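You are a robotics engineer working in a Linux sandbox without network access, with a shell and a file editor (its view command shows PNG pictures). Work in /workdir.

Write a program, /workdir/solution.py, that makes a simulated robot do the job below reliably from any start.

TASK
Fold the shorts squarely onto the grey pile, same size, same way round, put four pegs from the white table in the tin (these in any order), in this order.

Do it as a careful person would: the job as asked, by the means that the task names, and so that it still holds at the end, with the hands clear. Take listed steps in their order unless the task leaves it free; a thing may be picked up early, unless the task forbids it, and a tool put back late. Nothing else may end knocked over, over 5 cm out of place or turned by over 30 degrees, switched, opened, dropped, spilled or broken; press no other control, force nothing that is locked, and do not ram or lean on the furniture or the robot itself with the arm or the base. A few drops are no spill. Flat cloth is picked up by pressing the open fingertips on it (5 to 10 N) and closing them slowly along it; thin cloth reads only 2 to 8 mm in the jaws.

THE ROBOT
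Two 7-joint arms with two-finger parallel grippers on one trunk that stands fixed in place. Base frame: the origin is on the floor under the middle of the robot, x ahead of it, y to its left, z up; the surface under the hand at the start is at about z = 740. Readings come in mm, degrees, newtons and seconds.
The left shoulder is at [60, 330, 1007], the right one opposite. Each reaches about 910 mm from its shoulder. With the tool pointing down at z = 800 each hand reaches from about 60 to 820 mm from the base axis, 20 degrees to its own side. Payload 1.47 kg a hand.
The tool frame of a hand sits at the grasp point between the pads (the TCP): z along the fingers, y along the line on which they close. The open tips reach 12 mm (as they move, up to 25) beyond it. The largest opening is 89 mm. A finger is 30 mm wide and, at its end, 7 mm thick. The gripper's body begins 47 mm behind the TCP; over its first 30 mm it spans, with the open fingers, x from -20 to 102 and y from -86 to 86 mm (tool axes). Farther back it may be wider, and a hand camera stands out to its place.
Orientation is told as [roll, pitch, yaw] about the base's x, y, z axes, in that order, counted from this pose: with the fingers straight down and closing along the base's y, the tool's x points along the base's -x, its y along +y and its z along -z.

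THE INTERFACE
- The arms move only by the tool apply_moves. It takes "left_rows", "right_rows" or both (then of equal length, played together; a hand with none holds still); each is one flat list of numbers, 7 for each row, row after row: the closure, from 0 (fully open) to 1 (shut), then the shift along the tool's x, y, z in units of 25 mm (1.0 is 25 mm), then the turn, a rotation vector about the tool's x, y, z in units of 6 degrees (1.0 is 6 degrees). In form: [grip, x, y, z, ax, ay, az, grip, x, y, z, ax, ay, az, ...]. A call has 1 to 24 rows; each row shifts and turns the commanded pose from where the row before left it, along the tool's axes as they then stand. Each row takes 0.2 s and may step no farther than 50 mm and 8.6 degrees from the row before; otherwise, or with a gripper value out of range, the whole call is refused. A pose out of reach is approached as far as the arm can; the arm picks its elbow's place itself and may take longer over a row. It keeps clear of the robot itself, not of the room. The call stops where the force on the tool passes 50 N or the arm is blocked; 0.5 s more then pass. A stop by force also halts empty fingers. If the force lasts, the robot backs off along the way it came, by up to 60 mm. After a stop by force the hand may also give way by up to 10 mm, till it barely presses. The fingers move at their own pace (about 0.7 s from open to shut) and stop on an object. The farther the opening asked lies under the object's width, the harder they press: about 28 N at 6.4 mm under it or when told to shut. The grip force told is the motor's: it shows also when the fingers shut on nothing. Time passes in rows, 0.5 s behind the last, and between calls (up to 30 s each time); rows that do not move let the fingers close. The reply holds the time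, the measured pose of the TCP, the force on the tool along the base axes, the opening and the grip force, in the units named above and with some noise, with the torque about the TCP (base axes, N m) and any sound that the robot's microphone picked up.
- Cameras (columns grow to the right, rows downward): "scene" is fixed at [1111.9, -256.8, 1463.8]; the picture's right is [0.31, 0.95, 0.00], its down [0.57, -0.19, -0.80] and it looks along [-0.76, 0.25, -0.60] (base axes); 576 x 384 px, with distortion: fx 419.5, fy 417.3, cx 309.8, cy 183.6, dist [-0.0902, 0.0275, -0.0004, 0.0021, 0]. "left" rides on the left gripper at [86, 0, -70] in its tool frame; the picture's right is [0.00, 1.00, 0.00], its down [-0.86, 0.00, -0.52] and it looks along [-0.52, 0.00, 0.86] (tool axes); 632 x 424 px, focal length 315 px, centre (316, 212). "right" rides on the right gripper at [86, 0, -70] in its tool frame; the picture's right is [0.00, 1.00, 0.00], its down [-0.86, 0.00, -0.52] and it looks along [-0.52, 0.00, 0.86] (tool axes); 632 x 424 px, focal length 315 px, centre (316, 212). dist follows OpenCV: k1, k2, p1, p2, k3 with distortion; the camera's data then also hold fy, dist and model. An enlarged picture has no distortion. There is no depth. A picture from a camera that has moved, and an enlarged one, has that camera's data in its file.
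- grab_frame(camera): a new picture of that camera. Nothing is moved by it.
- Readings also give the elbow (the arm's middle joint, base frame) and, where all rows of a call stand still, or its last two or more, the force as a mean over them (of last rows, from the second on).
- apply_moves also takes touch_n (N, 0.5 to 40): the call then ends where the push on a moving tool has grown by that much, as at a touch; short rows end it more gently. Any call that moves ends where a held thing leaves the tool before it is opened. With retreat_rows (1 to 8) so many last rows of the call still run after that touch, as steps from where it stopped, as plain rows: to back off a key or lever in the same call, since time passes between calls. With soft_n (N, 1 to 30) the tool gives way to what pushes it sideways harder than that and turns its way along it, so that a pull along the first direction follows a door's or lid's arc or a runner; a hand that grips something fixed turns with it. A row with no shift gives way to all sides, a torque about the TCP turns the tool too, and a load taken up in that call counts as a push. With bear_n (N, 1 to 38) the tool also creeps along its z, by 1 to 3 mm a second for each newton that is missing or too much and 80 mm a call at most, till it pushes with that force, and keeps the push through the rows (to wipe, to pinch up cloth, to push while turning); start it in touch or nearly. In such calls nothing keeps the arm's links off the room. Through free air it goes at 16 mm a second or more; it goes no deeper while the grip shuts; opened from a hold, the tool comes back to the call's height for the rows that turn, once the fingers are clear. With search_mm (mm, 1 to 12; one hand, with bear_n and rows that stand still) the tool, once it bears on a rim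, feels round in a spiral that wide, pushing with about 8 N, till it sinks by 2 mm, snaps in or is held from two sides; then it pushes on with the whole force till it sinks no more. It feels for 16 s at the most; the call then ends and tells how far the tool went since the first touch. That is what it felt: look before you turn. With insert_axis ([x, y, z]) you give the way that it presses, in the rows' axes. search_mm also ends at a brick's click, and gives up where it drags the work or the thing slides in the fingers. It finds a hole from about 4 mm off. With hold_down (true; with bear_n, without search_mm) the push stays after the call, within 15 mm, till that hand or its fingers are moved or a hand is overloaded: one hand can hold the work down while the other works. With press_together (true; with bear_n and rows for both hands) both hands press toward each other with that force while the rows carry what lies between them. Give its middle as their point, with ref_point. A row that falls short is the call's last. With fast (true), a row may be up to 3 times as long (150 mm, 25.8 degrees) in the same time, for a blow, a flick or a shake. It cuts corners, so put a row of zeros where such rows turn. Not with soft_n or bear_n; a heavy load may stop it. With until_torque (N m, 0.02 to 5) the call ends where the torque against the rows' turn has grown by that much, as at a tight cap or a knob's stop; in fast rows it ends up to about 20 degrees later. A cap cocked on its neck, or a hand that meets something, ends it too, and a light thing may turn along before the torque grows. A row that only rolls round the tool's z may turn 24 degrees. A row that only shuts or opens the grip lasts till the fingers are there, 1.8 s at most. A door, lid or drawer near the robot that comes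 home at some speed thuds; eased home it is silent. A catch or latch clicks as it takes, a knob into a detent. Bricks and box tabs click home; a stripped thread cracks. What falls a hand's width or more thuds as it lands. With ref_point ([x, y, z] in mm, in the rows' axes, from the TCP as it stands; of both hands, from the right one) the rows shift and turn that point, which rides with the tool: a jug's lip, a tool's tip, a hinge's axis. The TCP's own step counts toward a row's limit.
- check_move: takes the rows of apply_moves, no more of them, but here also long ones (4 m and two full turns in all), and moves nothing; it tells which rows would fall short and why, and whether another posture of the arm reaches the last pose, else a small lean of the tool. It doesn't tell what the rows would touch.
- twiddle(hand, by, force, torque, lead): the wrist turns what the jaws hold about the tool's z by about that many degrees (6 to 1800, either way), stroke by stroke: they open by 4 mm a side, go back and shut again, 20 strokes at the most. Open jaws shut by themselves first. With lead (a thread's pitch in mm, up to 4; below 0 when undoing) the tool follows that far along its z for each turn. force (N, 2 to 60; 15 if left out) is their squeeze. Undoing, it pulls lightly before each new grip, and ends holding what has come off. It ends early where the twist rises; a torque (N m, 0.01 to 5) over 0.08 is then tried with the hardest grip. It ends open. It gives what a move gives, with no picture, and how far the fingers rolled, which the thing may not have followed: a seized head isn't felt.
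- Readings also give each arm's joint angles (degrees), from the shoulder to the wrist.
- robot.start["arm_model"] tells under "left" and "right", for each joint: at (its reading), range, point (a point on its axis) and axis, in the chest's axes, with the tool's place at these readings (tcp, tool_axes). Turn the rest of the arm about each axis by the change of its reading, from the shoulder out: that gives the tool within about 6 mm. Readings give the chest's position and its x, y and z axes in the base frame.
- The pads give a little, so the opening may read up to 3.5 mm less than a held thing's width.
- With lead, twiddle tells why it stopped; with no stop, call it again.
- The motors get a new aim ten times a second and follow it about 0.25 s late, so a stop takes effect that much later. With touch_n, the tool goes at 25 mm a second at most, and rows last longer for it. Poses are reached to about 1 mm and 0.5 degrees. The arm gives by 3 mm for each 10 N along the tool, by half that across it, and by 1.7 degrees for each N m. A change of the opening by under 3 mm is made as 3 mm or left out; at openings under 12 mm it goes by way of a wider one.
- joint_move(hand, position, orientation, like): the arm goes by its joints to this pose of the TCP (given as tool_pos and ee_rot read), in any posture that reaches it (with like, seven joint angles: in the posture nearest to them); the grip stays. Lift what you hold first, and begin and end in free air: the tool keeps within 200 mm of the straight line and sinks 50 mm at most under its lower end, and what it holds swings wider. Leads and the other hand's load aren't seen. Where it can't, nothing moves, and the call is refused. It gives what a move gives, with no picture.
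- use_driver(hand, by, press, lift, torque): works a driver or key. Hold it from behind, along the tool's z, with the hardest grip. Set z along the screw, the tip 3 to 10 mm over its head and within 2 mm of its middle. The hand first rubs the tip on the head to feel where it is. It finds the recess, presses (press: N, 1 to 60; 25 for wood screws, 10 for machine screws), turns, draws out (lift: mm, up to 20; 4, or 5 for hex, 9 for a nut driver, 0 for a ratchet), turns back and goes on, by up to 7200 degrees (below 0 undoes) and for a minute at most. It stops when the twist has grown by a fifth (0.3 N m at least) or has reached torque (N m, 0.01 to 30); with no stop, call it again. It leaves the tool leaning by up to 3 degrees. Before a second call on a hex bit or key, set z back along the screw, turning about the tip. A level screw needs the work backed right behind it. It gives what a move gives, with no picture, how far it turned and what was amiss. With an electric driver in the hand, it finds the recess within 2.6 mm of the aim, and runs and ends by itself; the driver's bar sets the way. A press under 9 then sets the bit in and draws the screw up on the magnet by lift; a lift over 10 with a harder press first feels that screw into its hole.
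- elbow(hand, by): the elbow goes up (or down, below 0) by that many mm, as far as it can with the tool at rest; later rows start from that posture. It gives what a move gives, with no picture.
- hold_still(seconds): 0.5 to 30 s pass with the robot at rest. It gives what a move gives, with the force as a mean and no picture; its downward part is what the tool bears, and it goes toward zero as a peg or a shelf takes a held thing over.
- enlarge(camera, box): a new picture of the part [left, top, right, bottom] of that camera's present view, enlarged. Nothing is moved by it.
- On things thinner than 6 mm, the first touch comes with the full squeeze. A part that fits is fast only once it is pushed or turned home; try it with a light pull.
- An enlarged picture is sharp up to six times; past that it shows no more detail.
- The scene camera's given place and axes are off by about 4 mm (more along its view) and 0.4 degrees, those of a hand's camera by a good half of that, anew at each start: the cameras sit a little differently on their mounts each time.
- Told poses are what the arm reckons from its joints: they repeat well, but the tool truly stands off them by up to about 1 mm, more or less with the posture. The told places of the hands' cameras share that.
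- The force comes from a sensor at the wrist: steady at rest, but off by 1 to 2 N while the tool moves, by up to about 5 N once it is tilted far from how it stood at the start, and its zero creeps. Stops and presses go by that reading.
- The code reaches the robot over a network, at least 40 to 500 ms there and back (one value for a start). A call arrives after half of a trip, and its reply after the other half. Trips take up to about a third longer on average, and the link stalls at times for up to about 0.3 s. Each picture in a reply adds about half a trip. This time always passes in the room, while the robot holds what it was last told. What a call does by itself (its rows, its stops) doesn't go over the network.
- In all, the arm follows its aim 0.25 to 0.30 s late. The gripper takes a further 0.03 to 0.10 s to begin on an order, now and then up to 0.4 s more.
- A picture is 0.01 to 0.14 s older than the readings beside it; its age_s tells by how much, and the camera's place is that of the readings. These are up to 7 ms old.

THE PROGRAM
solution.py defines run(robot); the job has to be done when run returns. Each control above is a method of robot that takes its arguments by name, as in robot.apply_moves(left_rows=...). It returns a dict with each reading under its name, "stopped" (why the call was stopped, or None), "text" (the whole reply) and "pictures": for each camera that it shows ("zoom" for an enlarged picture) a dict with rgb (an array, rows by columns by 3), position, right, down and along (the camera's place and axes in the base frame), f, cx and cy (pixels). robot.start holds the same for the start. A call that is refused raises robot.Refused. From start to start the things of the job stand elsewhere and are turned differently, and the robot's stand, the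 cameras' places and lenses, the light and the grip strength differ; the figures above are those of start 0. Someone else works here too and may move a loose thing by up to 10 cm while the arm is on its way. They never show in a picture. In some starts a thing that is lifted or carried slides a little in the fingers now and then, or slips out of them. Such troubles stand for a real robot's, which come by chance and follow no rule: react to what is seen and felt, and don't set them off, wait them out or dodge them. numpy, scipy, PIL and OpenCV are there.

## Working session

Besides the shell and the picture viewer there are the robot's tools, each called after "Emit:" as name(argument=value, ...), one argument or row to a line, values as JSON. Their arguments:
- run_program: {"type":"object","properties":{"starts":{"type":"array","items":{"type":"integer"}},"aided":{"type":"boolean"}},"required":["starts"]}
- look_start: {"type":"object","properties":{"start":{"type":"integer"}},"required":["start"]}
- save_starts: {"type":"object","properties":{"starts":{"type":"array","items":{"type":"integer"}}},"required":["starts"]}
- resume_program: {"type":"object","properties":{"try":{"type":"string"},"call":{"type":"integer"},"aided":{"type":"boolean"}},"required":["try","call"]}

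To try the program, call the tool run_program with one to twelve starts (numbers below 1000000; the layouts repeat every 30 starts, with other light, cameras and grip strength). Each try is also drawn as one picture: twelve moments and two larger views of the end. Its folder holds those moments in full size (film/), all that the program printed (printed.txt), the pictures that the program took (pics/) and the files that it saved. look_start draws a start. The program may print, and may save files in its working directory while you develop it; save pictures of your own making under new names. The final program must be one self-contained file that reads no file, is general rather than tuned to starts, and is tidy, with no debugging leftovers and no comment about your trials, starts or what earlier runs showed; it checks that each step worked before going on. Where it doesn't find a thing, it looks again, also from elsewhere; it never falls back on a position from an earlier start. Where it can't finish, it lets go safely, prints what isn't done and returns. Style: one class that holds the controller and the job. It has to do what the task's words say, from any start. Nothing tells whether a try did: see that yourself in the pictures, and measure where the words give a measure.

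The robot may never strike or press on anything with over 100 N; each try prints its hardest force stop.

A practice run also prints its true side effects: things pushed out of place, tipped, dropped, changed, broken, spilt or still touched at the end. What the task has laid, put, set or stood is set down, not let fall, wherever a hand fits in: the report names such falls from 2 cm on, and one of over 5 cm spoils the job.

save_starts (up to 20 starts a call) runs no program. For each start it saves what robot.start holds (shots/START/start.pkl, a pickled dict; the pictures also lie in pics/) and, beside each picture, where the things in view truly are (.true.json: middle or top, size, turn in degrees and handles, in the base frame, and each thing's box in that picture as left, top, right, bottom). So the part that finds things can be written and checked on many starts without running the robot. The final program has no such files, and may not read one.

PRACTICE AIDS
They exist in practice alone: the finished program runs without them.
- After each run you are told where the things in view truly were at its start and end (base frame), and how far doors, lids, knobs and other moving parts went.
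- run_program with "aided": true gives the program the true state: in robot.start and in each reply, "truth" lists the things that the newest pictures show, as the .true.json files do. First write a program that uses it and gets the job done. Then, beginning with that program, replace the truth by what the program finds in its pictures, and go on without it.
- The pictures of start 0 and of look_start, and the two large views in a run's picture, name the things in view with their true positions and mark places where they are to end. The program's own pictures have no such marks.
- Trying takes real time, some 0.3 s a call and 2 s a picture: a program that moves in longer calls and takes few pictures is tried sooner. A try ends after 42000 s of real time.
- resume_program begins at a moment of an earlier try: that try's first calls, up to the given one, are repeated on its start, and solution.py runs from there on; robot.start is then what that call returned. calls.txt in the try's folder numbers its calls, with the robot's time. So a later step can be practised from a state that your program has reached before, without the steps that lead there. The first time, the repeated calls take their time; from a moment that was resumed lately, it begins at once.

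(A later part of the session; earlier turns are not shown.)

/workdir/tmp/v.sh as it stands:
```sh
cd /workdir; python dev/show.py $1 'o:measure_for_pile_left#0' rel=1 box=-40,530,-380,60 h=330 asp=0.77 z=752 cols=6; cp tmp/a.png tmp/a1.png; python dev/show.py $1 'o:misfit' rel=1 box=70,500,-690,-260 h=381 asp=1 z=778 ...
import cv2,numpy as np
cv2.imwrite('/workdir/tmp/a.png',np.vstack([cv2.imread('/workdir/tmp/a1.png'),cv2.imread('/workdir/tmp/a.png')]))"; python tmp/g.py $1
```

```bash
cd /workdir; wc -l src/sol.py; cat src/sol.py
```

```text
831 src/sol.py
"""Folds the blue shorts onto the grey pile, then puts the four pegs in the tin.

Lengths are in mm and angles in degrees, in the robot's base frame. A pose is (TCP, tool axes).
"""
import itertools
import math
import re

import cv2
import numpy as np
from scipy.spatial.transform import Rotation

TABLE = 740.0
HANDS = ('left', 'right')
OTHER = {'left': 'right', 'right': 'left'}
SHOULDER = {'left': np.array([60.0, 330.0, 1007.0]), 'right': np.array([60.0, -330.0, 1007.0])}
TOOL_DOWN = np.diag([-1.0, 1.0, -1.0])
UP = np.array([0.0, 0.0, 1.0])
OPEN = 89.0
WRIST_BEHIND = 247.0                      # from the TCP back to the last wrist joint
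WRIST_OFFSET = 76.0                       # from that joint across to the forearm
MAP_ORIGIN = np.array([0.0, -950.0])      # top views have one pixel for each mm
MAP_SIZE = (1150, 1750)
PEG_COUNT, PEG_HEIGHT = 4, 16.0
TIN_SIDE, TIN_HEIGHT, TIN_FLOOR = 120.0, 45.0, 4.0
PILE_TOP = TABLE + 33
PILE_SIZE = np.array([272.0, 310.0])      # crease to waistband, and across
PILE_SHAPE = np.array([(-130, 156), (139, 152), (130, -38), (96, -39), (62, -55), (61, -133), (48, -134),
                       (46, -150), (-31, -144), (-100, -135), (-135, -119)], float)


def turn(axis, angle):
    return Rotation.from_euler(axis, angle, degrees=True).as_matrix()


def aim(azimuth, lean=0.0):
    """Tool axes with the fingers leaning toward the azimuth and the camera on that side."""
    return Rotation.from_euler('zyz', [180, -lean, azimuth], degrees=True).as_matrix() @ TOOL_DOWN


def heading(azimuth):
    return np.array([math.cos(math.radians(azimuth)), math.sin(math.radians(azimuth)), 0.0])


def azimuth_of(vector):
    return math.degrees(math.atan2(vector[1], vector[0]))


def wrap(angle, period=360.0):
    return (angle + period / 2) % period - period / 2


def at_height(point, z):
    return np.array([point[0], point[1], z], float)


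def tip_offset(axes):
    """From the TCP to the lowest point of the fingertips."""
    return 25 * axes[:, 2] - 12 * np.clip(axes[2, 0] / 0.17, -1, 1) * axes[:, 0]


def tip_pose(tip, axes):
    return np.asarray(tip, float) - tip_offset(axes), axes


def stretch(hand, tcp, axes):
    """The distance from shoulder to wrist that a pose needs."""
    joint = tcp - WRIST_BEHIND * axes[:, 2] - SHOULDER[hand]
    along = joint @ axes[:, 2]
    return math.hypot(along, math.sqrt(max(joint @ joint - along ** 2, 0)) - WRIST_OFFSET)


def least_lean(hand, tip, azimuth):
    return next((lean for lean in range(0, 60, 2) if stretch(hand, *tip_pose(tip, aim(azimuth, lean))) < 636), 60)


def reachable(hand, point, axes, near=250.0, far=630.0):
    """The pose that holds the point between the fingertips, leaning as little as the arm allows."""
    point = np.asarray(point, float)
    ray = (point - SHOULDER[hand]) / np.linalg.norm(point - SHOULDER[hand])
    hinge = np.cross(axes[:, 2], ray)
    hinge /= np.linalg.norm(hinge)
    if stretch(hand, point - 22 * axes[:, 2], axes) > far:
        leans = np.arange(0, max(math.degrees(math.acos(axes[:, 2] @ ray)) - 17, 1))
    else:
        leans = -np.arange(50)
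    for lean in leans:
        leant = Rotation.from_rotvec(hinge * lean, degrees=True).as_matrix() @ axes
        if near <= stretch(hand, point - 22 * leant[:, 2], leant) <= far:
            break
    return point - 22 * leant[:, 2], leant


def outlines(mask, least_area):
    """Outlines of the patches in a top view as base-frame points, the largest first."""
    found = cv2.findContours(mask, cv2.RETR_EXTERNAL, cv2.CHAIN_APPROX_NONE)[0]
    found = sorted((c for c in found if cv2.contourArea(c) >= least_area), key=cv2.contourArea, reverse=True)
    return [c[:, 0] + MAP_ORIGIN for c in found]


def to_frame(points, centre, yaw):
    return (np.asarray(points, float)[..., :2] - centre[:2]) @ turn('z', yaw)[:2, :2]


def box_around(points, yaw):
    """The box at this yaw that holds an outline: centre, yaw, size and the outline itself."""
    local = to_frame(points, np.zeros(2), yaw)
    low, high = np.percentile(local, [0.5, 99.5], axis=0)
    return {'centre': turn('z', yaw)[:2, :2] @ (low + high) / 2, 'yaw': yaw, 'size': high - low, 'outline': points}


def square_yaw(points, around=0.0):
    """The yaw at which the straight parts of an outline run along the axes."""
    def sharpness(yaw):
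        local = to_frame(points, points.mean(axis=0), yaw)
        counts = [np.bincount((v - v.min()).astype(int)) for v in local.T]
        return sum((np.convolve(c, np.hanning(11)) ** 2).sum() for c in counts)
    return max(around + np.arange(-20, 20.1, 0.25), key=sharpness)


def place_in(box, x, y, z):
    return at_height(box['centre'], z) + turn('z', box['yaw']) @ [x, y, 0]


def box_distance(box, points):
    return np.linalg.norm(np.maximum(np.abs(to_frame(points, box['centre'], box['yaw'])) - box['size'] / 2, 0), axis=-1)


class Job:
    """The controller of both arms, what their cameras find, and the job itself."""

    def __init__(self, robot):
        self.robot = robot
        self.state = robot.start
        self.opening = {hand: OPEN for hand in HANDS}
        self.shorts = self.pile = self.tin = None
        self.pegs, self.in_tin = [], 0

    # ---------------------------------------------------------------- moving

    def tcp(self, hand):
        return np.array(self.state[hand + '_tool_pos'], float)

    def axes(self, hand):
        return Rotation.from_euler('xyz', self.state[hand + '_ee_rot'], degrees=True).as_matrix() @ TOOL_DOWN

    def tip(self, hand):
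        return self.tcp(hand) + tip_offset(self.axes(hand))

    def gap(self, hand):
        return self.state[hand + '_finger_gap']

    def holds(self, hand, thickness=1.2):
        return self.opening[hand] == 0 and thickness < self.gap(hand) < 30

    def force(self, hand):
        return np.array(self.state[hand + '_ft_force'], float)

    def shifted(self, hand, shift):
        axes = self.axes(hand)
        return reachable(hand, self.tcp(hand) + 22 * axes[:, 2] + shift, axes, 190, 640)

    def go(self, *keys, step=47.0, carrying=False, **options):
        """Moves through key poses; True if nothing stopped the hands or kept them short.

        A key maps hands to (TCP, axes, opening), cut short or with None for what stays as it is,
        and may ask under 'rows' for at least that many rows.
        """
        hands = [hand for hand in HANDS if any(hand in key for key in keys)]
        way = [{hand: (self.tcp(hand), self.axes(hand), self.opening[hand]) for hand in hands}]
        for key in keys:
            spans, count = {}, key.get('rows', 1)
            for hand, begin in way[-1].items():
                end = [old if new is None else new for old, new in itertools.zip_longest(begin, key.get(hand, ()))]
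                shift, spin = end[0] - begin[0], Rotation.from_matrix(begin[1].T @ end[1]).as_rotvec()
                spans[hand] = (*begin, shift, spin, end[2] - begin[2])
                count = max(count, np.linalg.norm(shift) / step, math.degrees(np.linalg.norm(spin)) / 8.2)
            for part in np.linspace(0, 1, math.ceil(count) + 1)[1:]:
                way.append({hand: (tcp + part * shift, axes @ Rotation.from_rotvec(part * spin).as_matrix(),
                                   opening + part * change)
                            for hand, (tcp, axes, opening, shift, spin, change) in spans.items()})
        while len(way) > 1:
            batch = way[:25]
            self.state = self.robot.apply_moves(**{hand + '_rows': self.rows(hand, batch) for hand in hands}, **options)
            stop = self.state['stopped'] or ''
            row = re.search(r'row (\d+)', stop)
            done = min(int(row.group(1)), len(batch) - 1) if row else len(batch) - 1
            self.opening.update({hand: batch[done][hand][2] for hand in hands})
            if 'left the tool' in stop and not carrying:
                here = {hand: (self.tcp(hand), self.axes(hand)) for hand in hands}
                return self.go(here, *way[done:], step=step, **options)
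            if stop or self.shortfall() > 12:
                return False
            way = way[done:]
        return True

    @staticmethod
    def rows(hand, way):
        numbers = []
        for before, after in zip(way, way[1:]):
            (tcp, axes, _), (next_tcp, next_axes, opening) = before[hand], after[hand]
            spin = Rotation.from_matrix(axes.T @ next_axes).as_rotvec(degrees=True)
            numbers += [np.clip(1 - opening / OPEN, 0, 1), *axes.T @ (next_tcp - tcp) / 25, *spin / 6]
        return [float(number) for number in numbers]

    def shortfall(self):
        notes = ' '.join(str(value) for name, value in self.state.items() if 'reach' in name)
        return max(map(float, re.findall(r'short by ([0-9.]+) mm', notes)), default=0.0)

    def swing(self, hand, tcp, axes, elbow_out=0.0):
        """Joint move to a pose, in a posture with the elbow high and the wrist far from its limits."""
        side = 1 if hand == 'right' else -1
        bearing = azimuth_of(tcp - SHOULDER[hand])
        spin = wrap(azimuth_of(axes[:, 1]) + 90 - bearing)
        posture = [side * bearing - 0.8 * elbow_out, 25 + 0.3 * elbow_out, elbow_out, 100, -0.5 * elbow_out, 70,
                   -side * spin]
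        orientation = Rotation.from_matrix(axes @ TOOL_DOWN).as_euler('xyz', degrees=True)
        try:
            self.state = self.robot.joint_move(hand=hand, position=tcp.tolist(), orientation=orientation.tolist(),
                                               like=posture)
        except self.robot.Refused:
            return False
        return np.linalg.norm(self.tcp(hand) - tcp) < 10

    def travel(self, hand, tcp, axes, elbow_out=0.0):
        """Takes a hand through free air to a pose, by a joint move or else in a straight line."""
        return self.swing(hand, tcp, axes, elbow_out) or self.go({hand: (tcp, axes)})

    def pinch(self, grips, force, rows, inner_stays):
        """Presses the open fingertips on the cloth and closes them along it; grips: hand -> (middle, axes, opening)."""
        def above(height):
            return {hand: (*tip_pose(middle + height * UP, axes), opening)
                    for hand, (middle, axes, opening) in grips.items()}

        if not (self.go(above(35)) and self.go(above(4), step=25)):
            return
        still = {hand: () for hand in grips}
        self.go({**still, 'rows': 4}, bear_n=force)
        shut = {hand: (self.tcp(hand) + inner_stays * (opening / 2 - 3) * axes[:, 1], None, 0.0)
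                for hand, (_, axes, opening) in grips.items()}
        self.go({**shut, 'rows': rows}, still, bear_n=force)

    # ---------------------------------------------------------------- seeing

    def look(self, camera):
        return self.sort_pixels(self.robot.grab_frame(camera=camera)['pictures'][camera], camera)

    def sort_pixels(self, picture, camera):
        """A view: the camera's geometry and a mask for each colour that matters."""
        lens = np.array([[picture['f'], 0, picture['cx'] - 0.5],
                         [0, picture.get('fy', picture['f']), picture['cy'] - 0.5], [0, 0, 1]])
        rgb = np.asarray(picture['rgb'], np.uint8)
        if picture.get('dist') is not None:
            rgb = cv2.undistort(rgb, lens, np.array(picture['dist'], float))
        rgb = cv2.GaussianBlur(rgb, (0, 0), 0.8).astype(np.float32) + 1
        clear = np.ones(rgb.shape[:2], np.uint8)
        if camera in HANDS:
            for finger in self.finger_shapes(self.gap(camera)):
                pixels = finger @ lens.T
                cv2.fillConvexPoly(clear, cv2.convexHull((pixels[:, :2] / pixels[:, 2:]).astype(np.int32)), 0)
        level = rgb.mean(axis=2)
        plain = (np.ptp(rgb, axis=2) < 0.25 * level) & (clear > 0) & (rgb.max(axis=2) < 250)
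        pale = plain & (level >= np.percentile(level[plain], 70)) if plain.any() else level > 0
        white = np.median(rgb[pale], axis=0)
        red, green, blue = np.moveaxis(rgb / white, 2, 0)
        level = (red + green + blue) / 3
        tint = np.ptp(rgb / white, axis=2) / level
        masks = {'blue': (blue > 1.35 * red) & (green > 1.1 * red) & (blue - red > 0.1),
                 'yellow': (green > 1.9 * blue) & (red > 1.9 * blue) & (green > 0.72 * red) & (green > 0.3),
                 'red': (red > 2.0 * green) & (red > 2.0 * blue) & (red > 0.2),
                 'plain': (tint < 0.25) & (level > 0.12) & (clear > 0),
                 'dull': (tint < 0.45) & (level > 0.12)}
        view = {name: mask.astype(np.uint8) * 255 for name, mask in masks.items()}
        view['clear'], view['level'] = clear * 255, np.log(level)
        view['matrix'] = lens @ np.array([picture['right'], picture['down'], picture['along']], float)
        view['position'] = np.array(picture['position'], float)
        return view

    @staticmethod
    def finger_shapes(gap):
        """The corners of both fingers with their linkage, in the axes of the hand's camera."""
        camera = np.array([[0, 1, 0], [-0.857, 0, -0.515], [-0.515, 0, 0.857]])
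        tip = 26 - 14 * (gap / OPEN) ** 2
        levels = ((tip, 16, 9), (tip - 45, 17, 16), (-40, 20, 30))
        for side in (1, -1):
            corners = [(x * half, side * (gap / 2 + y), z) for z, half, thick in levels
                       for x in (1, -1) for y in (-2, thick)]
            yield (np.array(corners) - [86, 0, -70]) @ camera.T

    @staticmethod
    def warp(view, image, z):
        """An image of a view as it would look from straight above if all of it lay at height z."""
        plane = np.column_stack([(1, 0, 0), (0, 1, 0), at_height(MAP_ORIGIN, z) - view['position']])
        return cv2.warpPerspective(image, view['matrix'] @ plane, MAP_SIZE,
                                   flags=cv2.INTER_LINEAR | cv2.WARP_INVERSE_MAP)

    def top_view(self, view, mask, z):
        return (self.warp(view, mask, z) > 127).astype(np.uint8)

    def solids(self, view, colour, height):
        """Boxes round the footprints of the upright things of one colour that stand on the table."""
        mask = cv2.morphologyEx(view[colour], cv2.MORPH_CLOSE, np.ones((3, 3), np.uint8))
        boxes = []
        for contour in cv2.findContours(mask, cv2.RETR_EXTERNAL, cv2.CHAIN_APPROX_SIMPLE)[0]:
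            if cv2.contourArea(contour) < 25:
                continue
            patch = cv2.fillConvexPoly(np.zeros_like(mask), cv2.convexHull(contour), 255)
            rim = (cv2.dilate(patch, np.ones((15, 15), np.uint8)) > patch) & (view['clear'] > 0)
            if (view['dull'] | view['blue'])[rim].sum() < 0.35 * 255 * rim.sum():
                continue
            base = self.top_view(view, patch, TABLE + 2) & self.top_view(view, patch, TABLE + height - 2)
            for outline in outlines(base, 150)[:1]:
                centre, size, yaw = cv2.minAreaRect(outline.astype(np.float32))
                if size[0] < size[1]:
                    size, yaw = size[::-1], yaw + 90
< truncated lines 318-565 >
...          self.let_go()
                return False
            self.go(*upright[reached:])
        self.peek('left', 'right')
        away = {'left': heading(yaw - 90) * self.V.get('wl', 1), 'right': heading(yaw - 135) * self.V.get('wr', 1)}
        self.go({hand: (None, None, 24.0) for hand in HANDS},
                *[{hand: self.shifted(hand, far * away[hand] + rise * UP) for hand in HANDS}
                  for far, rise in self.V.get('sw', ((12, 0), (32, 6), (32, 60)))], step=20)
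        return True

    # ---------------------------------------------------------------- second fold: across, onto the pile

    def measure_for_pile(self):
        """Finds the half-folded shorts and the pile to their right; returns the shorts' box."""
        spots = {'left': place_in(self.shorts, 240, -150, 0), 'right': place_in(self.shorts, 270, -470, 0)}
        for height in (340, 380, 420):
            for hand in ('right', 'left'):
                self.travel(hand, *self.look_pose(hand, spots[hand], -90, height)[:2], elbow_out=20)
            self.go({hand: (None, None, OPEN) for hand in HANDS})
            views = [self.look(hand) for hand in HANDS]
            outline = self.cloth_outline(views, TABLE + 10)
            self.pile = self.find_pile(views[1:], spots['right'], self.shorts['yaw'], 130) or self.pile
            if outline is not None and self.pile:
                return box_around(outline, square_yaw(outline, self.shorts['yaw']))
            rough = self.find_pile([self.look('scene')], spots['right'], self.shorts['yaw'], 300)
            spots['right'] = rough['centre'] if rough else spots['right'] + [40, -30, 0]
        raise RuntimeError('the grey pile was not found')

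    def take_crease(self, half, drop, opening):
        """Pinches all layers with both hands, on the line that lies this far from the waistband."""
        x = half['size'][0] / 2 - drop
        straight = np.median([self.edges(half, x + further)[1] for further in (30, 60, 90, 120)])
        right = self.edges(half, x)[0] + 34
        across = {'left': max(straight - 25, right + 200), 'right': right}
        azimuth = half['yaw'] - 90
        spots = {hand: place_in(half, x, across[hand], TABLE + 6) for hand in HANDS}
        grips = {hand: (spot, aim(azimuth, least_lean(hand, spot, azimuth)), opening) for hand, spot in spots.items()}
        for attempt in range(3):
            self.pinch(grips, 9 + 2 * attempt, 10, False)
            if all(self.holds(hand, 6.5) for hand in HANDS):
                return straight - across['left']
            self.go({hand: (None, None, opening) for hand in HANDS})
        raise RuntimeError('the half-folded shorts could not be pinched up')

    def fold_onto_pile(self):
        half = self.measure_for_pile()
        opening = 78.0
        drop, pleat = self.pile['size'][0] - 2, opening / 2 - 5
        hang = drop - pleat
        inset = self.take_crease(half, drop, opening)
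        tips = {hand: self.tip(hand) for hand in HANDS}
        span = np.linalg.norm(tips['left'] - tips['right']) + 4
        clear = 40 * heading(half['yaw'] + 90)
        lifts = [{hand: reachable(hand, tips[hand] + clear + rise * UP, aim(half['yaw'] - 90)) for hand in HANDS}
                 for rise in (25, hang + 75)]
        if not self.go(*lifts, step=30, carrying=True):
            raise RuntimeError('the shorts slipped from the fingers')

        def laying(left_to_lay, rise, shift, least_slant=0.0):
            """Both hands while so much cloth still hangs; the crease slants where the left arm is short."""
            frame = turn('z', self.pile['yaw'])
            x = pleat + self.V.get('dx', 3) - self.pile['size'][0] / 2 + left_to_lay + shift
            foot = place_in(self.pile, x, self.pile['size'][1] / 2 - self.V.get('dy', 7) - inset, PILE_TOP + 1)
            for slant in np.arange(least_slant, 50):
                sine, cosine = math.sin(math.radians(slant)), math.cos(math.radians(slant))
                line = frame @ [-sine, cosine, 0]
                left = foot + left_to_lay * (sine * line + cosine * UP) + rise * UP
                if np.linalg.norm((left - SHOULDER['left'])[:2]) < 860:
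                    break
            axes = aim(self.pile['yaw'] + slant - 90, slant)
            return {'left': reachable('left', left, axes, far=635),
                    'right': reachable('right', left + span * (sine * UP - cosine * line), axes, far=625)}, slant

        self.go({**laying(hang, 35, -110)[0], 'rows': 12}, carrying=True)
        views = [self.look(hand) for hand in HANDS]
        self.pile = self.find_pile(views, self.pile['centre'], self.pile['yaw'], 110) or self.pile
        lead = -10
        over, slant = laying(hang, 30, lead)
        keys = [laying(rest, np.interp(rest, [0, 40, hang], [22, 5, 0]), lead * rest / hang,
                       slant * (rest / hang) ** 1.5)[0] for rest in np.linspace(hang, 0, 15)]
        if not (self.go({**over, 'rows': 6}, {'rows': 4}, carrying=True) and self.go(*keys, carrying=True)):
            raise RuntimeError('laying the shorts on the pile was interrupted')
        self.peek('left')
        back = -heading(self.pile['yaw'])
        self.go({**{hand: (self.tcp(hand) + 8 * back, None, 32.0) for hand in HANDS}, 'rows': 2},
                *[{hand: self.shifted(hand, far * back + rise * UP) for hand in HANDS}
                  for far, rise in self.V.get('rel', ((15, 12), (45, 35), (45, 80)))], step=20)

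    def misfit(self):
        """How far the shorts reach past the pile's near, right, far and left edge."""
        self.go({'left': (*reachable('left', place_in(self.shorts, 150, 100, TABLE + 220), aim(-45)), OPEN),
                 'right': self.look_pose('right', self.pile['centre'], -90, 350)})
        outline = self.cloth_outline([self.look('right')], PILE_TOP + 10)
        if outline is None:
            return np.full(4, np.inf)
        local = to_frame(outline, self.pile['centre'], self.pile['yaw'])
        return np.concatenate([-local.min(axis=0), local.max(axis=0)]) - np.tile(self.pile['size'] / 2, 2)

    # ---------------------------------------------------------------- pegs

    def loose_pegs(self, view):
        self.tin = self.find_tin(view) or self.tin
        return [peg for peg in self.find_pegs(view) if not self.tin or box_distance(self.tin, peg['centre']) > 0]

    def park(self, hand):
        side = 1 if hand == 'left' else -1
        if side * self.tcp(hand)[1] < 400 or self.tcp(hand)[2] < TABLE + 200:
            self.travel(hand, *reachable(hand, [400, side * 520, TABLE + 290], aim(side * 30, 15)))

    def grip_azimuth(self, hand, point, yaw):
        """Of the two ways along this yaw, the one that points away from the shoulder."""
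        bearing = azimuth_of(point[:2] - SHOULDER[hand][:2])
        return bearing + wrap(yaw - bearing, 180)

    def hover(self, hand, pose, opening):
        """Goes to a pose; close to its own shoulder the arm gets there only with the elbow turned out."""
        if np.linalg.norm(pose[0] - self.tcp(hand)) > 130 or (pose[1] * self.axes(hand)).sum() < 2:
            self.swing(hand, *pose, elbow_out=np.interp(stretch(hand, *pose), [150, 230, 300], [80, 50, 0]))
        self.go({hand: (*pose, opening)})

    def pick_peg(self, hand, peg):
        """Looks at a peg from close above, grips it across its middle and lifts it."""
        height, lean = 130, 30 * (np.linalg.norm(peg['centre'] - SHOULDER[OTHER[hand]][:2]) < 200)
        for _ in range(4):
            axes = aim(self.grip_azimuth(hand, peg['centre'], peg['yaw']), max(lean, 12 * (height > 200)))
            self.hover(hand, reachable(hand, at_height(peg['centre'], TABLE + height), axes, near=200), 60.0)
            nearest = min(self.loose_pegs(self.look(hand)), default=None,
                          key=lambda other: np.linalg.norm(other['centre'] - peg['centre']))
            if nearest is None:
                height = 300
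                continue
            moved, peg = np.linalg.norm(nearest['centre'] - peg['centre']), nearest
            if moved < 40 and peg['whole'] and height < 200:
                break
            height = 130
        else:
            return False
        facing = azimuth_of(self.axes(hand)[:, 0])
        azimuth = facing + wrap(peg['yaw'] - facing, 180)
        tilt = sum(14 * side for side in (1, -1)
                   if box_distance(self.pile, peg['centre'] + side * 60 * heading(azimuth + 90)[:2]) < 15)
        tcp, axes = reachable(hand, at_height(peg['centre'], TABLE + 6), aim(azimuth, lean) @ turn('x', tilt), near=185)
        back, slope = -axes[:, 2], np.abs(axes[2, :2]).sum()
        self.go({hand: (tcp + 70 * back, axes, 36.0)}, {hand: (tcp + 22 * back,)})
        self.go({hand: (tcp + 20 * slope * back,)}, step=5, touch_n=6)
        if np.linalg.norm(self.tcp(hand) - tcp) < 7 + 20 * slope:
            self.go({hand: (tcp + 10 * slope * back, None, 0.0), 'rows': 3})
        self.go({hand: (tcp + 50 * back,)}, {hand: (tcp + 50 * back + 80 * UP,)}, carrying=True)
        return self.holds(hand, 8)

    def set_down(self, hand, spot, yaw, clearance):
        """Lowers the held peg onto the spot until it touches, and lets go; False if it never got there."""
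        tcp, axes = reachable(hand, spot + 6 * UP, aim(self.grip_azimuth(hand, spot, yaw)), near=185)
        if not self.go({hand: (tcp + (clearance + 45) * UP, axes)}, {hand: (tcp + clearance * UP,)}, carrying=True):
            return False
        for depth, step in ((6, 5), (-6, 2)):
            if not self.go({hand: (tcp + depth * UP,)}, step=step, carrying=True, touch_n=4):
                break
        landed = self.tcp(hand)[2] - tcp[2] < PEG_HEIGHT + 4
        if landed:
            self.go({hand: (None, None, self.gap(hand) + 12)})
        self.go({hand: (at_height(self.tcp(hand), tcp[2] + 120),)})
        return landed

    def lay_aside(self, hand):
        """Lays the held peg on a free spot in the middle of the table, and looks for it if it is lost on the way."""
        across = -0.6 * self.shorts['centre'][1]
        others = [thing['centre'] for thing in self.pegs + [self.tin] if thing]
        spots = [place_in(self.shorts, x, across + y, TABLE) for y in (0, 70) for x in (110, 210, 310)]
        spot = max(spots, key=lambda s: min([95] + [np.linalg.norm(s[:2] - other) for other in others]))
        self.travel(hand, *reachable(hand, spot + 110 * UP, aim(self.grip_azimuth(hand, spot, 0))))
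        if self.holds(hand, 8) and self.set_down(hand, spot, 0, 14):
            self.pegs.append({'centre': spot[:2], 'yaw': 0.0})
        else:
            self.let_go()
            self.scan(hand, [(160, across - 60)])

    def put_in_tin(self):
        """Lays the held peg in the tin: two side by side on its floor, the next two across them."""
        layer, side = divmod(self.in_tin % PEG_COUNT, 2)
        for offset in (19, 12):
            self.locate_tin(90 * layer)
            if not self.holds('left', 8):
                return
            yaw = wrap(self.tin['yaw'], 90) + 90 * layer
            spot = at_height(self.tin['centre'], TABLE + TIN_FLOOR + layer * PEG_HEIGHT)
            spot += (1 - 2 * side) * offset * heading(yaw + 90)
            if self.set_down('left', spot, yaw, TABLE + TIN_HEIGHT + 6 - spot[2]):
                self.in_tin += 1
                return

    def scan(self, hand, spots):
        """Notes the pegs that the hand sees lying loose round some spots on the table."""
        for x, y in spots:
            spot = place_in(self.shorts, x, y, 0)
            azimuth = azimuth_of(spot - SHOULDER[hand]) + (45 if hand == 'left' else 0)
            self.travel(hand, *self.look_pose(hand, spot, azimuth, 330)[:2])
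            self.go({hand: (None, None, OPEN)})
            self.pegs += [peg for peg in self.loose_pegs(self.look(hand))
                          if all(np.linalg.norm(peg['centre'] - other['centre']) > 30 for other in self.pegs)]

    def awkwardness(self, hand, peg):
        """How far the hand has to lean to grip a peg; leaning sideways, a finger tends to ride over it."""
        if np.linalg.norm(peg['centre'] - SHOULDER[hand][:2]) > 780:
            return math.inf
        upright = aim(self.grip_azimuth(hand, peg['centre'], peg['yaw']))
        axes = reachable(hand, at_height(peg['centre'], TABLE + 6), upright, near=185)[1]
        return np.degrees(np.arcsin(np.abs(axes[2, :2]))) @ [0.4, 1]

    def gather_pegs(self):
        """The left hand fills the tin; the right hand first passes over the pegs that suit it better."""
        for attempt in range(4):
            self.pegs = []
            self.scan('left', [(220, 300), (480, 150)][:2 if attempt else 1])
            self.park('left')
            self.scan('right', [(120, -420), (150, -130), (480, -330)][:3 if attempt else 1])
            bias = 1 if attempt else 4
            for peg in [p for p in self.pegs if self.awkwardness('right', p) + bias < self.awkwardness('left', p)]:
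                if self.pick_peg('right', peg):
                    self.pegs = [other for other in self.pegs if other is not peg]
                    self.lay_aside('right')
            self.park('right')
            for peg in [peg for peg in self.pegs if self.awkwardness('left', peg) < 20]:
                if self.pick_peg('left', peg):
                    self.put_in_tin()
                if self.holds('left', 8):
                    self.lay_aside('left')
            self.locate_tin()
            if self.in_tin >= PEG_COUNT and not self.loose_pegs(self.look('left')):
                return
        raise RuntimeError(f'only {self.in_tin} of {PEG_COUNT} pegs were put in the tin')

    # ---------------------------------------------------------------- the job

    def let_go(self):
        """Lowers whatever a hand still holds until it touches, opens, and lifts both hands clear."""
        holding = list(filter(self.holds, HANDS))
        if holding:
            self.go({hand: self.shifted(hand, (TABLE + 10 - self.tip(hand)[2]) * UP) for hand in holding},
                    step=6, touch_n=5)
            self.go({hand: (None, None, 34.0) for hand in holding})
        self.go({hand: self.shifted(hand, max(TABLE + 150 - self.tip(hand)[2], 0) * UP) for hand in HANDS})

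    V = {}

    def peek(self, *cameras):
        for camera in cameras:
            self.robot.grab_frame(camera=camera)

    def run(self):
        try:
            for _ in range(3):
                self.survey()
                self.free_shorts()
                if self.fold_lengthwise():
                    break
            if self.V.get('f1'):
                return self.measure_for_pile()
            self.fold_onto_pile()
            print('misfit', self.misfit().round())
            if self.V.get('pegs', True):
                self.gather_pegs()
        except RuntimeError as trouble:
            print('Not done:', trouble)
            self.let_go()


def run(robot):
    Job(robot).run()
```

```bash
cd /workdir; bash tmp/v.sh 018; ls runs | tail -30
```

```text
8 {} n 1 ang 75, 38,  R [ 22 -20] 4.0 L [-87   0] 3.3 | hem up-low [27  8] waist [-18  -6] low moved [1 4] [0 4]
14 {wr: 0.3, rel: ((20, 8), (50, 30), (50, 80))} n 1 ang 85, 38,  R [ 20 -18] 7.7 L [-91   0] 3.1 | hem up-low [38 14] waist [-14  -3] low moved [2 4] [0 5]
17 {wr: 0.3, rel: ((20, 8), (50, 30), (50, 80))} n 1 ang 45, 40,  R [ 27 -10] 2.9 L [-90   8] 4.0 | hem up-low [24 18] waist [-8 12] low moved [2 4] [-1 11]
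20 {} n 1 ang 95, 40,  R [18 -9] 2.0 L [-94   2] 3.2 | hem up-low [19  1] waist [-18 -13] low moved [1 3] [1 3]
21 {wr: 0.3, rel: ((20, 8), (50, 30), (50, 80))} n 1 ang 75, 40,  R [ 18 -21] 2.4 L [-92   0] 3.1 | hem up-low [36 31] waist [-13   1] low moved [1 3] [1 4]
22 {wr: 0.3, rel: ((20, 8), (50, 30), (50, 80))} n 1 ang 85, 44,  R [ 24 -16] 2.3 L [-90   1] 4.0 | hem up-low [55 12] waist [-13 -12] low moved [0 4] [0 6]
23 {} n 1 ang 45, 40,  R [ 25 -10] 2.5 L [-91   4] 3.9 | hem up-low [27 19] waist [-14  18] low moved [0 2] [0 6]
24 {wr: 0.3, rel: ((20, 8), (50, 30), (50, 80))} n 1 ang 95, 42,  R [ 22 -10] 3.1 L [-93   8] 2.4 | hem up-low [26 19] waist [-6 17] low moved [ 1 -2] [-2  4]
27 {} n 1 ang 95, 44,  R [ 20 -16] 2.3 L [-91   2] 4.1 | hem up-low [26 16] waist [-11  -6] low moved [1 0] [-1  4]
33 {} n 1 ang 85, 38,  R [ 27 -20] 2.4 L [-93   9] 6.9 | hem up-low [35 12] waist [-28 -24] low moved [ 1 -4] [-4  7]
62 {wr: 0.3, rel: ((20, 8), (50, 30), (50, 80))} n 1 ang 75, 36,  R [ 17 -21] 2.6 L [-92   6] 5.8 | hem up-low [29 22] waist [-13  23] low moved [0 2] [-2  3]
92 {} n 1 ang 75, 36,  R [ 25 -24] 2.3 L [-90  -2] 3.2 | hem up-low [31 28] waist [ -9 -16] low moved [ 3 -5] [-3  3]
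016_start32
016_start33
016_start62
016_start63
016_start92
016_start93
017_start123
017_start14
017_start2
017_start20
017_start22
017_start27
017_start29
017_start33
017_start4
017_start62
017_start92
017_start93
018_start14
018_start17
018_start20
018_start21
018_start22
018_start23
018_start24
018_start27
018_start33
018_start62
018_start8
018_start92
```

```bash
cd /workdir; sed -n 316,450p src/sol.py
```

```text
                left, top, width, depth = cv2.boundingRect(contour)
                whole = min(left, top) > 0 and left + width < mask.shape[1] and top + depth < mask.shape[0]
                boxes.append({'centre': np.array(centre), 'size': np.array(size), 'yaw': wrap(yaw, 180),
                              'outline': outline, 'whole': whole})
        return boxes

    def find_tin(self, view):
        tins = [box for box in self.solids(view, 'red', TIN_HEIGHT) if 100 < box['size'][1] <= box['size'][0] < 140]
        return min(tins, key=lambda box: box['size'][0] - box['size'][1], default=None)

    def find_pegs(self, view):
        pegs = [box for box in self.solids(view, 'yellow', PEG_HEIGHT) if 30 < box['size'][0] < 160]
        for peg in pegs:
            moments = cv2.moments(peg['outline'].astype(np.float32))
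            peg['whole'] &= bool(58 < peg['size'][0] < 90 and peg['size'][1] > 13)
            peg['yaw'] = azimuth_of((moments['mu20'] - moments['mu02'], 2 * moments['mu11'])) / 2
        return pegs

    def cloth_outline(self, views, z):
        mask = np.maximum.reduce([self.top_view(view, view['blue'], z) for view in views])
        parts = outlines(cv2.morphologyEx(mask, cv2.MORPH_OPEN, np.ones((3, 3), np.uint8)), 8000)
        return np.vstack(parts) if parts else None

    def find_flat_shorts(self, views):
        """The spread shorts: a frame on the middle of the hem, x toward the waistband, and their outline."""
        outline = self.cloth_outline(views, TABLE + 5)
        if outline is None:
            return None
        yaw = 0.0
        for _ in range(3):
            hem = [outline[np.argmax(outline @ heading(yaw + side)[:2])] for side in (135, -135)]
            waist = [outline[np.argmax(outline @ heading(yaw + side)[:2])] for side in (30, -30)]
            centre = np.mean(hem, axis=0)
            axis = np.mean(waist, axis=0) - centre
            yaw = azimuth_of(axis)
        width, length = np.linalg.norm(hem[0] - hem[1]), np.linalg.norm(axis)
        return {'centre': centre, 'yaw': yaw, 'outline': outline, 'hem': hem, 'length': length, 'width': width,
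                'whole': 590 < width < 680 and 440 < length < 520 and 340 < np.linalg.norm(waist[0] - waist[1]) < 450}

    @staticmethod
    def edges(frame, x):
        """The least and the greatest y of an outline at this x, both in its own frame."""
        local = to_frame(frame['outline'], frame['centre'], frame['yaw'])
        across = local[np.argsort(np.abs(local[:, 0] - x))[:40], 1]
        return across.min(), across.max()

    def find_pile(self, views, centre, yaw, reach):
        """Fits the outline of folded shorts to the steps from grey to white, within reach of a guess."""
        points, normals = [], []
        for begin, end in zip(PILE_SHAPE, np.roll(PILE_SHAPE, -1, axis=0)):
            length = np.linalg.norm(end - begin)
            points += list(np.linspace(begin, end, int(length / 9) + 3)[1:-1])
            normals += [(end - begin)[::-1] * [-1, 1] / length] * (len(points) - len(normals))
        points, normals = np.array(points), np.array(normals)
        maps = []
        for view in views:
            level = cv2.blur(self.warp(view, view['level'], PILE_TOP - 4), (3, 3))
            plain = self.top_view(view, view['plain'], PILE_TOP - 4)
            maps.append(np.where(cv2.erode(plain, np.ones((3, 3), np.uint8)), level, np.nan))

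        def fit(centres, angle, band):
            back = turn('z', -angle)[:2, :2]
            cells = [np.clip(np.rint((points + side * band * normals) @ back + centres[:, None] - MAP_ORIGIN).astype(int),
                             0, np.array(MAP_SIZE) - 1).T for side in (1, -1)]
            steps = [level[cells[0][1], cells[0][0]] - level[cells[1][1], cells[1][0]] for level in maps]
            scores = np.nan_to_num(np.clip(np.fmax.reduce(steps), -0.1, 0.3)).mean(axis=0) / 0.3
            return scores.max(), angle, centres[scores.argmax()]

        for span, pitch, swivel, band in ((reach, 10, 4, 9), (12, 3, 1, 5), (3, 1, 0.3, 3)):
            steps = np.arange(-span, span + 1, pitch)
            centres = np.asarray(centre[:2]) + np.array(list(itertools.product(steps, steps)))
            score, yaw, centre = max((fit(centres, yaw + k * swivel, band) for k in range(-4, 5)), key=lambda f: f[0])
        return {'centre': centre, 'yaw': yaw, 'size': PILE_SIZE, 'score': score} if score > 0.2 else None

    @staticmethod
    def look_pose(hand, point, azimuth, height=340.0):
        """A pose from which the hand's camera sees the table round the point, clear of the fingers."""
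        return (*reachable(hand, at_height(point, TABLE + height) - 25 * heading(azimuth), aim(azimuth, 22)), OPEN)

    def survey(self):
        """Finds the spread shorts and the tin from above."""
        start = [self.sort_pixels(picture, camera) for camera, picture in self.robot.start['pictures'].items()]
        outline = self.cloth_outline(start, TABLE + 5)
        middle = np.array([500.0, 0.0]) if outline is None else (outline.min(axis=0) + outline.max(axis=0)) / 2
        for height in (340, 340, 400, 440):
            poses = {'right': self.look_pose('right', middle + [0, -270], -90, height),
                     'left': self.look_pose('left', middle + [0, 270], 90, height)}
            for hand in [hand for hand in poses if not self.swing(hand, *poses[hand][:2])]:
                self.travel(hand, *poses[hand][:2])
            views = [self.look(hand) for hand in HANDS]
            self.shorts = self.find_flat_shorts(views)
            self.tin = self.find_tin(views[0]) or self.tin
            if self.shorts and self.shorts['whole']:
                return
            outline = self.cloth_outline(views + [self.look('scene')], TABLE + 5)
            if outline is not None:
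                middle = (outline.min(axis=0) + outline.max(axis=0)) / 2
        raise RuntimeError('the shorts were not found lying flat')

    def locate_tin(self, turned=0.0):
        """Brings the left hand over the tin, turned by so much against its sides, and measures it anew."""
        guess = self.tin['centre'] if self.tin else place_in(self.shorts, 260, 380, 0)
        for height in (190, 260, 340, 400):
            azimuth = self.grip_azimuth('left', guess, wrap(self.tin['yaw'], 90) + turned if self.tin else 0)
            self.travel('left', *self.look_pose('left', guess, azimuth, height)[:2])
            tin = self.find_tin(self.look('left'))
            if tin and tin['whole']:
                self.tin = tin
                return
            rough = tin or self.find_tin(self.look('scene'))
            guess = rough['centre'] if rough else guess
        raise RuntimeError('the tin was not found')

    # ---------------------------------------------------------------- freeing the cloth from the tin

    def touches_tin(self):
        return bool(self.tin) and box_distance(self.tin, self.shorts['outline']).min() < 7

    def draw_tin_off(self, home):
        """Pins the cloth down, tips the tin toward it and draws it off, then stands it 30 mm beside its home."""
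        self.locate_tin()
        outline, yaw = self.shorts['outline'], self.shorts['yaw']
        caught = outline[np.argmin(box_distance(self.tin, outline))]
        lengthwise = yaw + wrap(self.tin['yaw'] - yaw, 90)
        along, outward, axes = heading(lengthwise), heading(lengthwise + 90), aim(lengthwise)
        pivot = at_height(self.tin['centre'], TABLE + 2) - (TIN_SIDE / 2 - 1) * outward
        pivot += np.clip((caught - self.tin['centre']) @ along[:2], -30, 30) * along
        wall = tip_pose(pivot + 20 * UP, axes)[0]
        pin = place_in(self.shorts, to_frame(caught, self.shorts['centre'], yaw)[0] + 14, 50, TABLE + 6)
        pinning = aim(yaw + 75, max(35, least_lean('right', pin, yaw + 75)))

        def tipped(angle, shift):
            tilt = Rotation.from_rotvec(angle * along, degrees=True).as_matrix()
            return {'left': (pivot + tilt @ (wall - pivot) + 34 * UP + shift, tilt @ axes)}
```

```bash
cd /workdir; sed -n 450,572p src/sol.py
```

```text
        self.travel('right', *tip_pose(pin + 70 * UP, pinning), elbow_out=30)
        self.go({'left': (wall + 32 * UP, axes, 24.0), 'right': (*tip_pose(pin + 20 * UP, pinning), 14.0)})
        if self.go({'left': (wall,), 'right': tip_pose(pin, pinning)}, step=6, touch_n=8):
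            self.go({'left': (None, None, 0.0)})
        if self.holds('left'):
            for depth in (10, 3, 3):
                if self.force('right')[2] < 15:
                    self.go({'right': (self.tcp('right') - depth * UP,)}, step=3)
            self.go(tipped(0, -4 * outward), carrying=True)
        for force in (18, 24, 30):
            if not (self.holds('left') and self.go(tipped(45, 5 * outward), carrying=True)):
                break
            if self.go(tipped(45, 65 * outward), step=10, carrying=True, touch_n=force):
                break
            self.go(tipped(45, 25 * outward), tipped(-10, 25 * outward), carrying=True)
        if self.holds('left'):
            aside = at_height(home - self.tin['centre'], 0) + 30 * outward
            self.go(tipped(0, aside), {'left': (wall + aside + 6 * UP,)}, carrying=True)
            self.go({'left': (wall + aside - 3 * UP,)}, step=3, carrying=True, touch_n=3)
            self.go({'left': (None, None, 24.0)})
        self.go({hand: (self.tcp(hand) + 90 * UP,) for hand in HANDS})

    def free_shorts(self):
        """A tin that stands on the edge of the cloth catches it and would be dragged along."""
        home = self.tin['centre'] if self.tin else None
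        for _ in range(3):
            if not self.touches_tin():
                return
            self.draw_tin_off(home)
            self.survey()
        if self.touches_tin():
            raise RuntimeError('the shorts stay caught on the tin')

    # ---------------------------------------------------------------- first fold: left half onto right half

    def corner_grip(self, opening):
        """The right hand's grip on the left corner of the hem that keeps its wrist clear of the left arm."""
        yaw = self.shorts['yaw']
        joints = [SHOULDER['left'] - 267 * UP, SHOULDER['left'], np.array(self.state['left_elbow'], float),
                  self.tcp('left') - WRIST_BEHIND * self.axes('left')[:, 2]]
        left_arm = np.vstack([np.linspace(a, b, 20) for a, b in zip(joints, joints[1:])])
        choices = []
        for angle in range(45, 96, 10):
            inset = [np.interp(angle, [45, 75], [6, 0]), np.interp(angle, [45, 75], [-6, -22]), 0]
            middle = at_height(self.shorts['hem'][0], TABLE + 3) + turn('z', yaw) @ inset
            middle -= (opening / 2 - 10) * heading(yaw + angle + 90)
            for lean in range(least_lean('right', middle, yaw + angle), 62, 4):
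                tcp, axes = tip_pose(middle + 20 * UP, aim(yaw + angle, lean))
                room = np.linalg.norm(left_arm - (tcp - WRIST_BEHIND * axes[:, 2]), axis=1).min()
                choices.append((min(room, 190) - 0.3 * angle - 0.1 * lean - 2 * max(lean - 40, 0), angle, lean, middle))
        return max(choices, key=lambda choice: choice[0])[1:]

    def side_grip(self, opening):
        """The left hand's grip on the left edge, a little short of the waistband."""
        x, angle = self.shorts['length'] - 85, -20
        middle = place_in(self.shorts, x, self.edges(self.shorts, x)[1], TABLE + 3)
        middle -= (opening / 2 - 10) * heading(self.shorts['yaw'] + angle + 90)
        return angle, least_lean('left', middle, self.shorts['yaw'] + angle), middle

    def take_edge(self):
        """Pinches up the left edge with both hands; returns each hand's turn against the shorts and its lean."""
        yaw, opening = self.shorts['yaw'], {'left': self.V.get('ol', 43.0), 'right': self.V.get('or', 33.0)}
        grips = {'left': self.side_grip(opening['left'])}
        angle, lean, middle = grips['left']
        self.travel('left', *tip_pose(middle + 85 * UP, aim(yaw + angle, lean)), elbow_out=45)
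        grips['right'] = angle, lean, middle = self.corner_grip(opening['right'])
        self.travel('right', *tip_pose(middle + [30, -170, 70], aim(yaw + angle, max(lean, 25))), elbow_out=55)
        self.go({'right': (*tip_pose(middle + [15, -90, 40], aim(yaw + angle, max(lean, 25))), opening['right'])})
        for attempt in range(4):
            places = {hand: (middle - 3 * attempt * heading(yaw + angle + 90), aim(yaw + angle, lean),
                             opening[hand] + 6 * attempt)
                      for hand, (angle, lean, middle) in grips.items() if not self.holds(hand)}
            if attempt:
                self.go({hand: (None, None, 24.0) for hand in places})
            self.pinch(places, 7 + attempt, 8, True)
            if all(map(self.holds, HANDS)):
                return {hand: grip[:2] for hand, grip in grips.items()}
        raise RuntimeError('the edge of the shorts could not be pinched up')

    def fold_lengthwise(self):
        """Lays the left half on the right half; if the cloth is lost early it is laid back, and False returned."""
        grips, yaw = self.take_edge(), self.shorts['yaw']
        held = {hand: to_frame(self.tip(hand), self.shorts['centre'], yaw) for hand in HANDS}
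        short = {'left': self.V.get('kl', 20), 'right': self.V.get('kr', 6)}
        last_height = {'left': self.V.get('hl', 21), 'right': self.V.get('hr', 28)}

        def flap(hand, phase, slack, mirrored):
            """Up to the fold line at phase 1, then straight down to the other side at phase 2."""
            (x, width), (angle, lean) = held[hand], grips[hand]
            if phase <= 1:
                arc = phase * math.pi / 2
                y, z = width * math.cos(arc), width * (math.sin(arc) + 1 - math.cos(arc)) / 2
            else:
                y, z = (1 - phase) * (width - short[hand]), (2 - phase) * width + (phase - 1) * last_height[hand]
            z += np.interp(phase, [0.6, 0.9, 1.0, 1.25], [0, 1, 1, 0]) * self.V.get('a' + hand[0], {'left': 5, 'right': 22}[hand])
            y += np.interp(phase, [0.5, 1.0, 1.2, self.V.get('de', 1.7)], [0, 1, 1, 0]) * self.V.get('d' + hand[0], {'left': 0, 'right': 25}[hand])
            if hand == 'left':
                outward_lean, last_lean, last_angle = lean * (1 - phase / 2), 0, -10
            else:
                outward_lean = np.interp(phase, [0, 0.6, 1.1, 1.8], [lean, 45, 40, 0])
                last_lean, last_angle = np.interp(phase, [1.4, 1.95], [0, mirrored * lean]), -angle
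                x += np.interp(phase, [0.5, 1.7], [0, self.V.get('slack', 10)])
            spin = np.interp(phase, [0.8, 1.9], [0, last_angle - angle])
            axes = turn('z', yaw + angle) @ turn('y', -outward_lean) @ aim(spin, last_lean)
            return reachable(hand, place_in(self.shorts, x, y + slack, TABLE + 2 + z), axes, near=200, far=635)

        steps = [(phase, self.V.get('d', 0) * min(phase, 1) ** 2) for phase in np.linspace(0, 2, 27)] + [(2, 0)]
        path, upright = ([{hand: flap(hand, *step, mirrored) for hand in HANDS} for step in steps] for mirrored in (1, 0))
        if not self.go(*path[1:], carrying=True):
            reached = np.argmin([np.linalg.norm(key['left'][0] - self.tcp('left')) for key in path])
            if reached < 19:
                self.go(*path[reached::-1])
                self.let_go()
                return False
            self.go(*upright[reached:])
        self.peek('left', 'right')
        away = {'left': heading(yaw - 90) * self.V.get('wl', 1), 'right': heading(yaw - 135) * self.V.get('wr', 1)}
        self.go({hand: (None, None, 24.0) for hand in HANDS},
                *[{hand: self.shifted(hand, far * away[hand] + rise * UP) for hand in HANDS}
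                  for far, rise in self.V.get('sw', ((12, 0), (32, 6), (32, 60)))], step=20)
        return True
```

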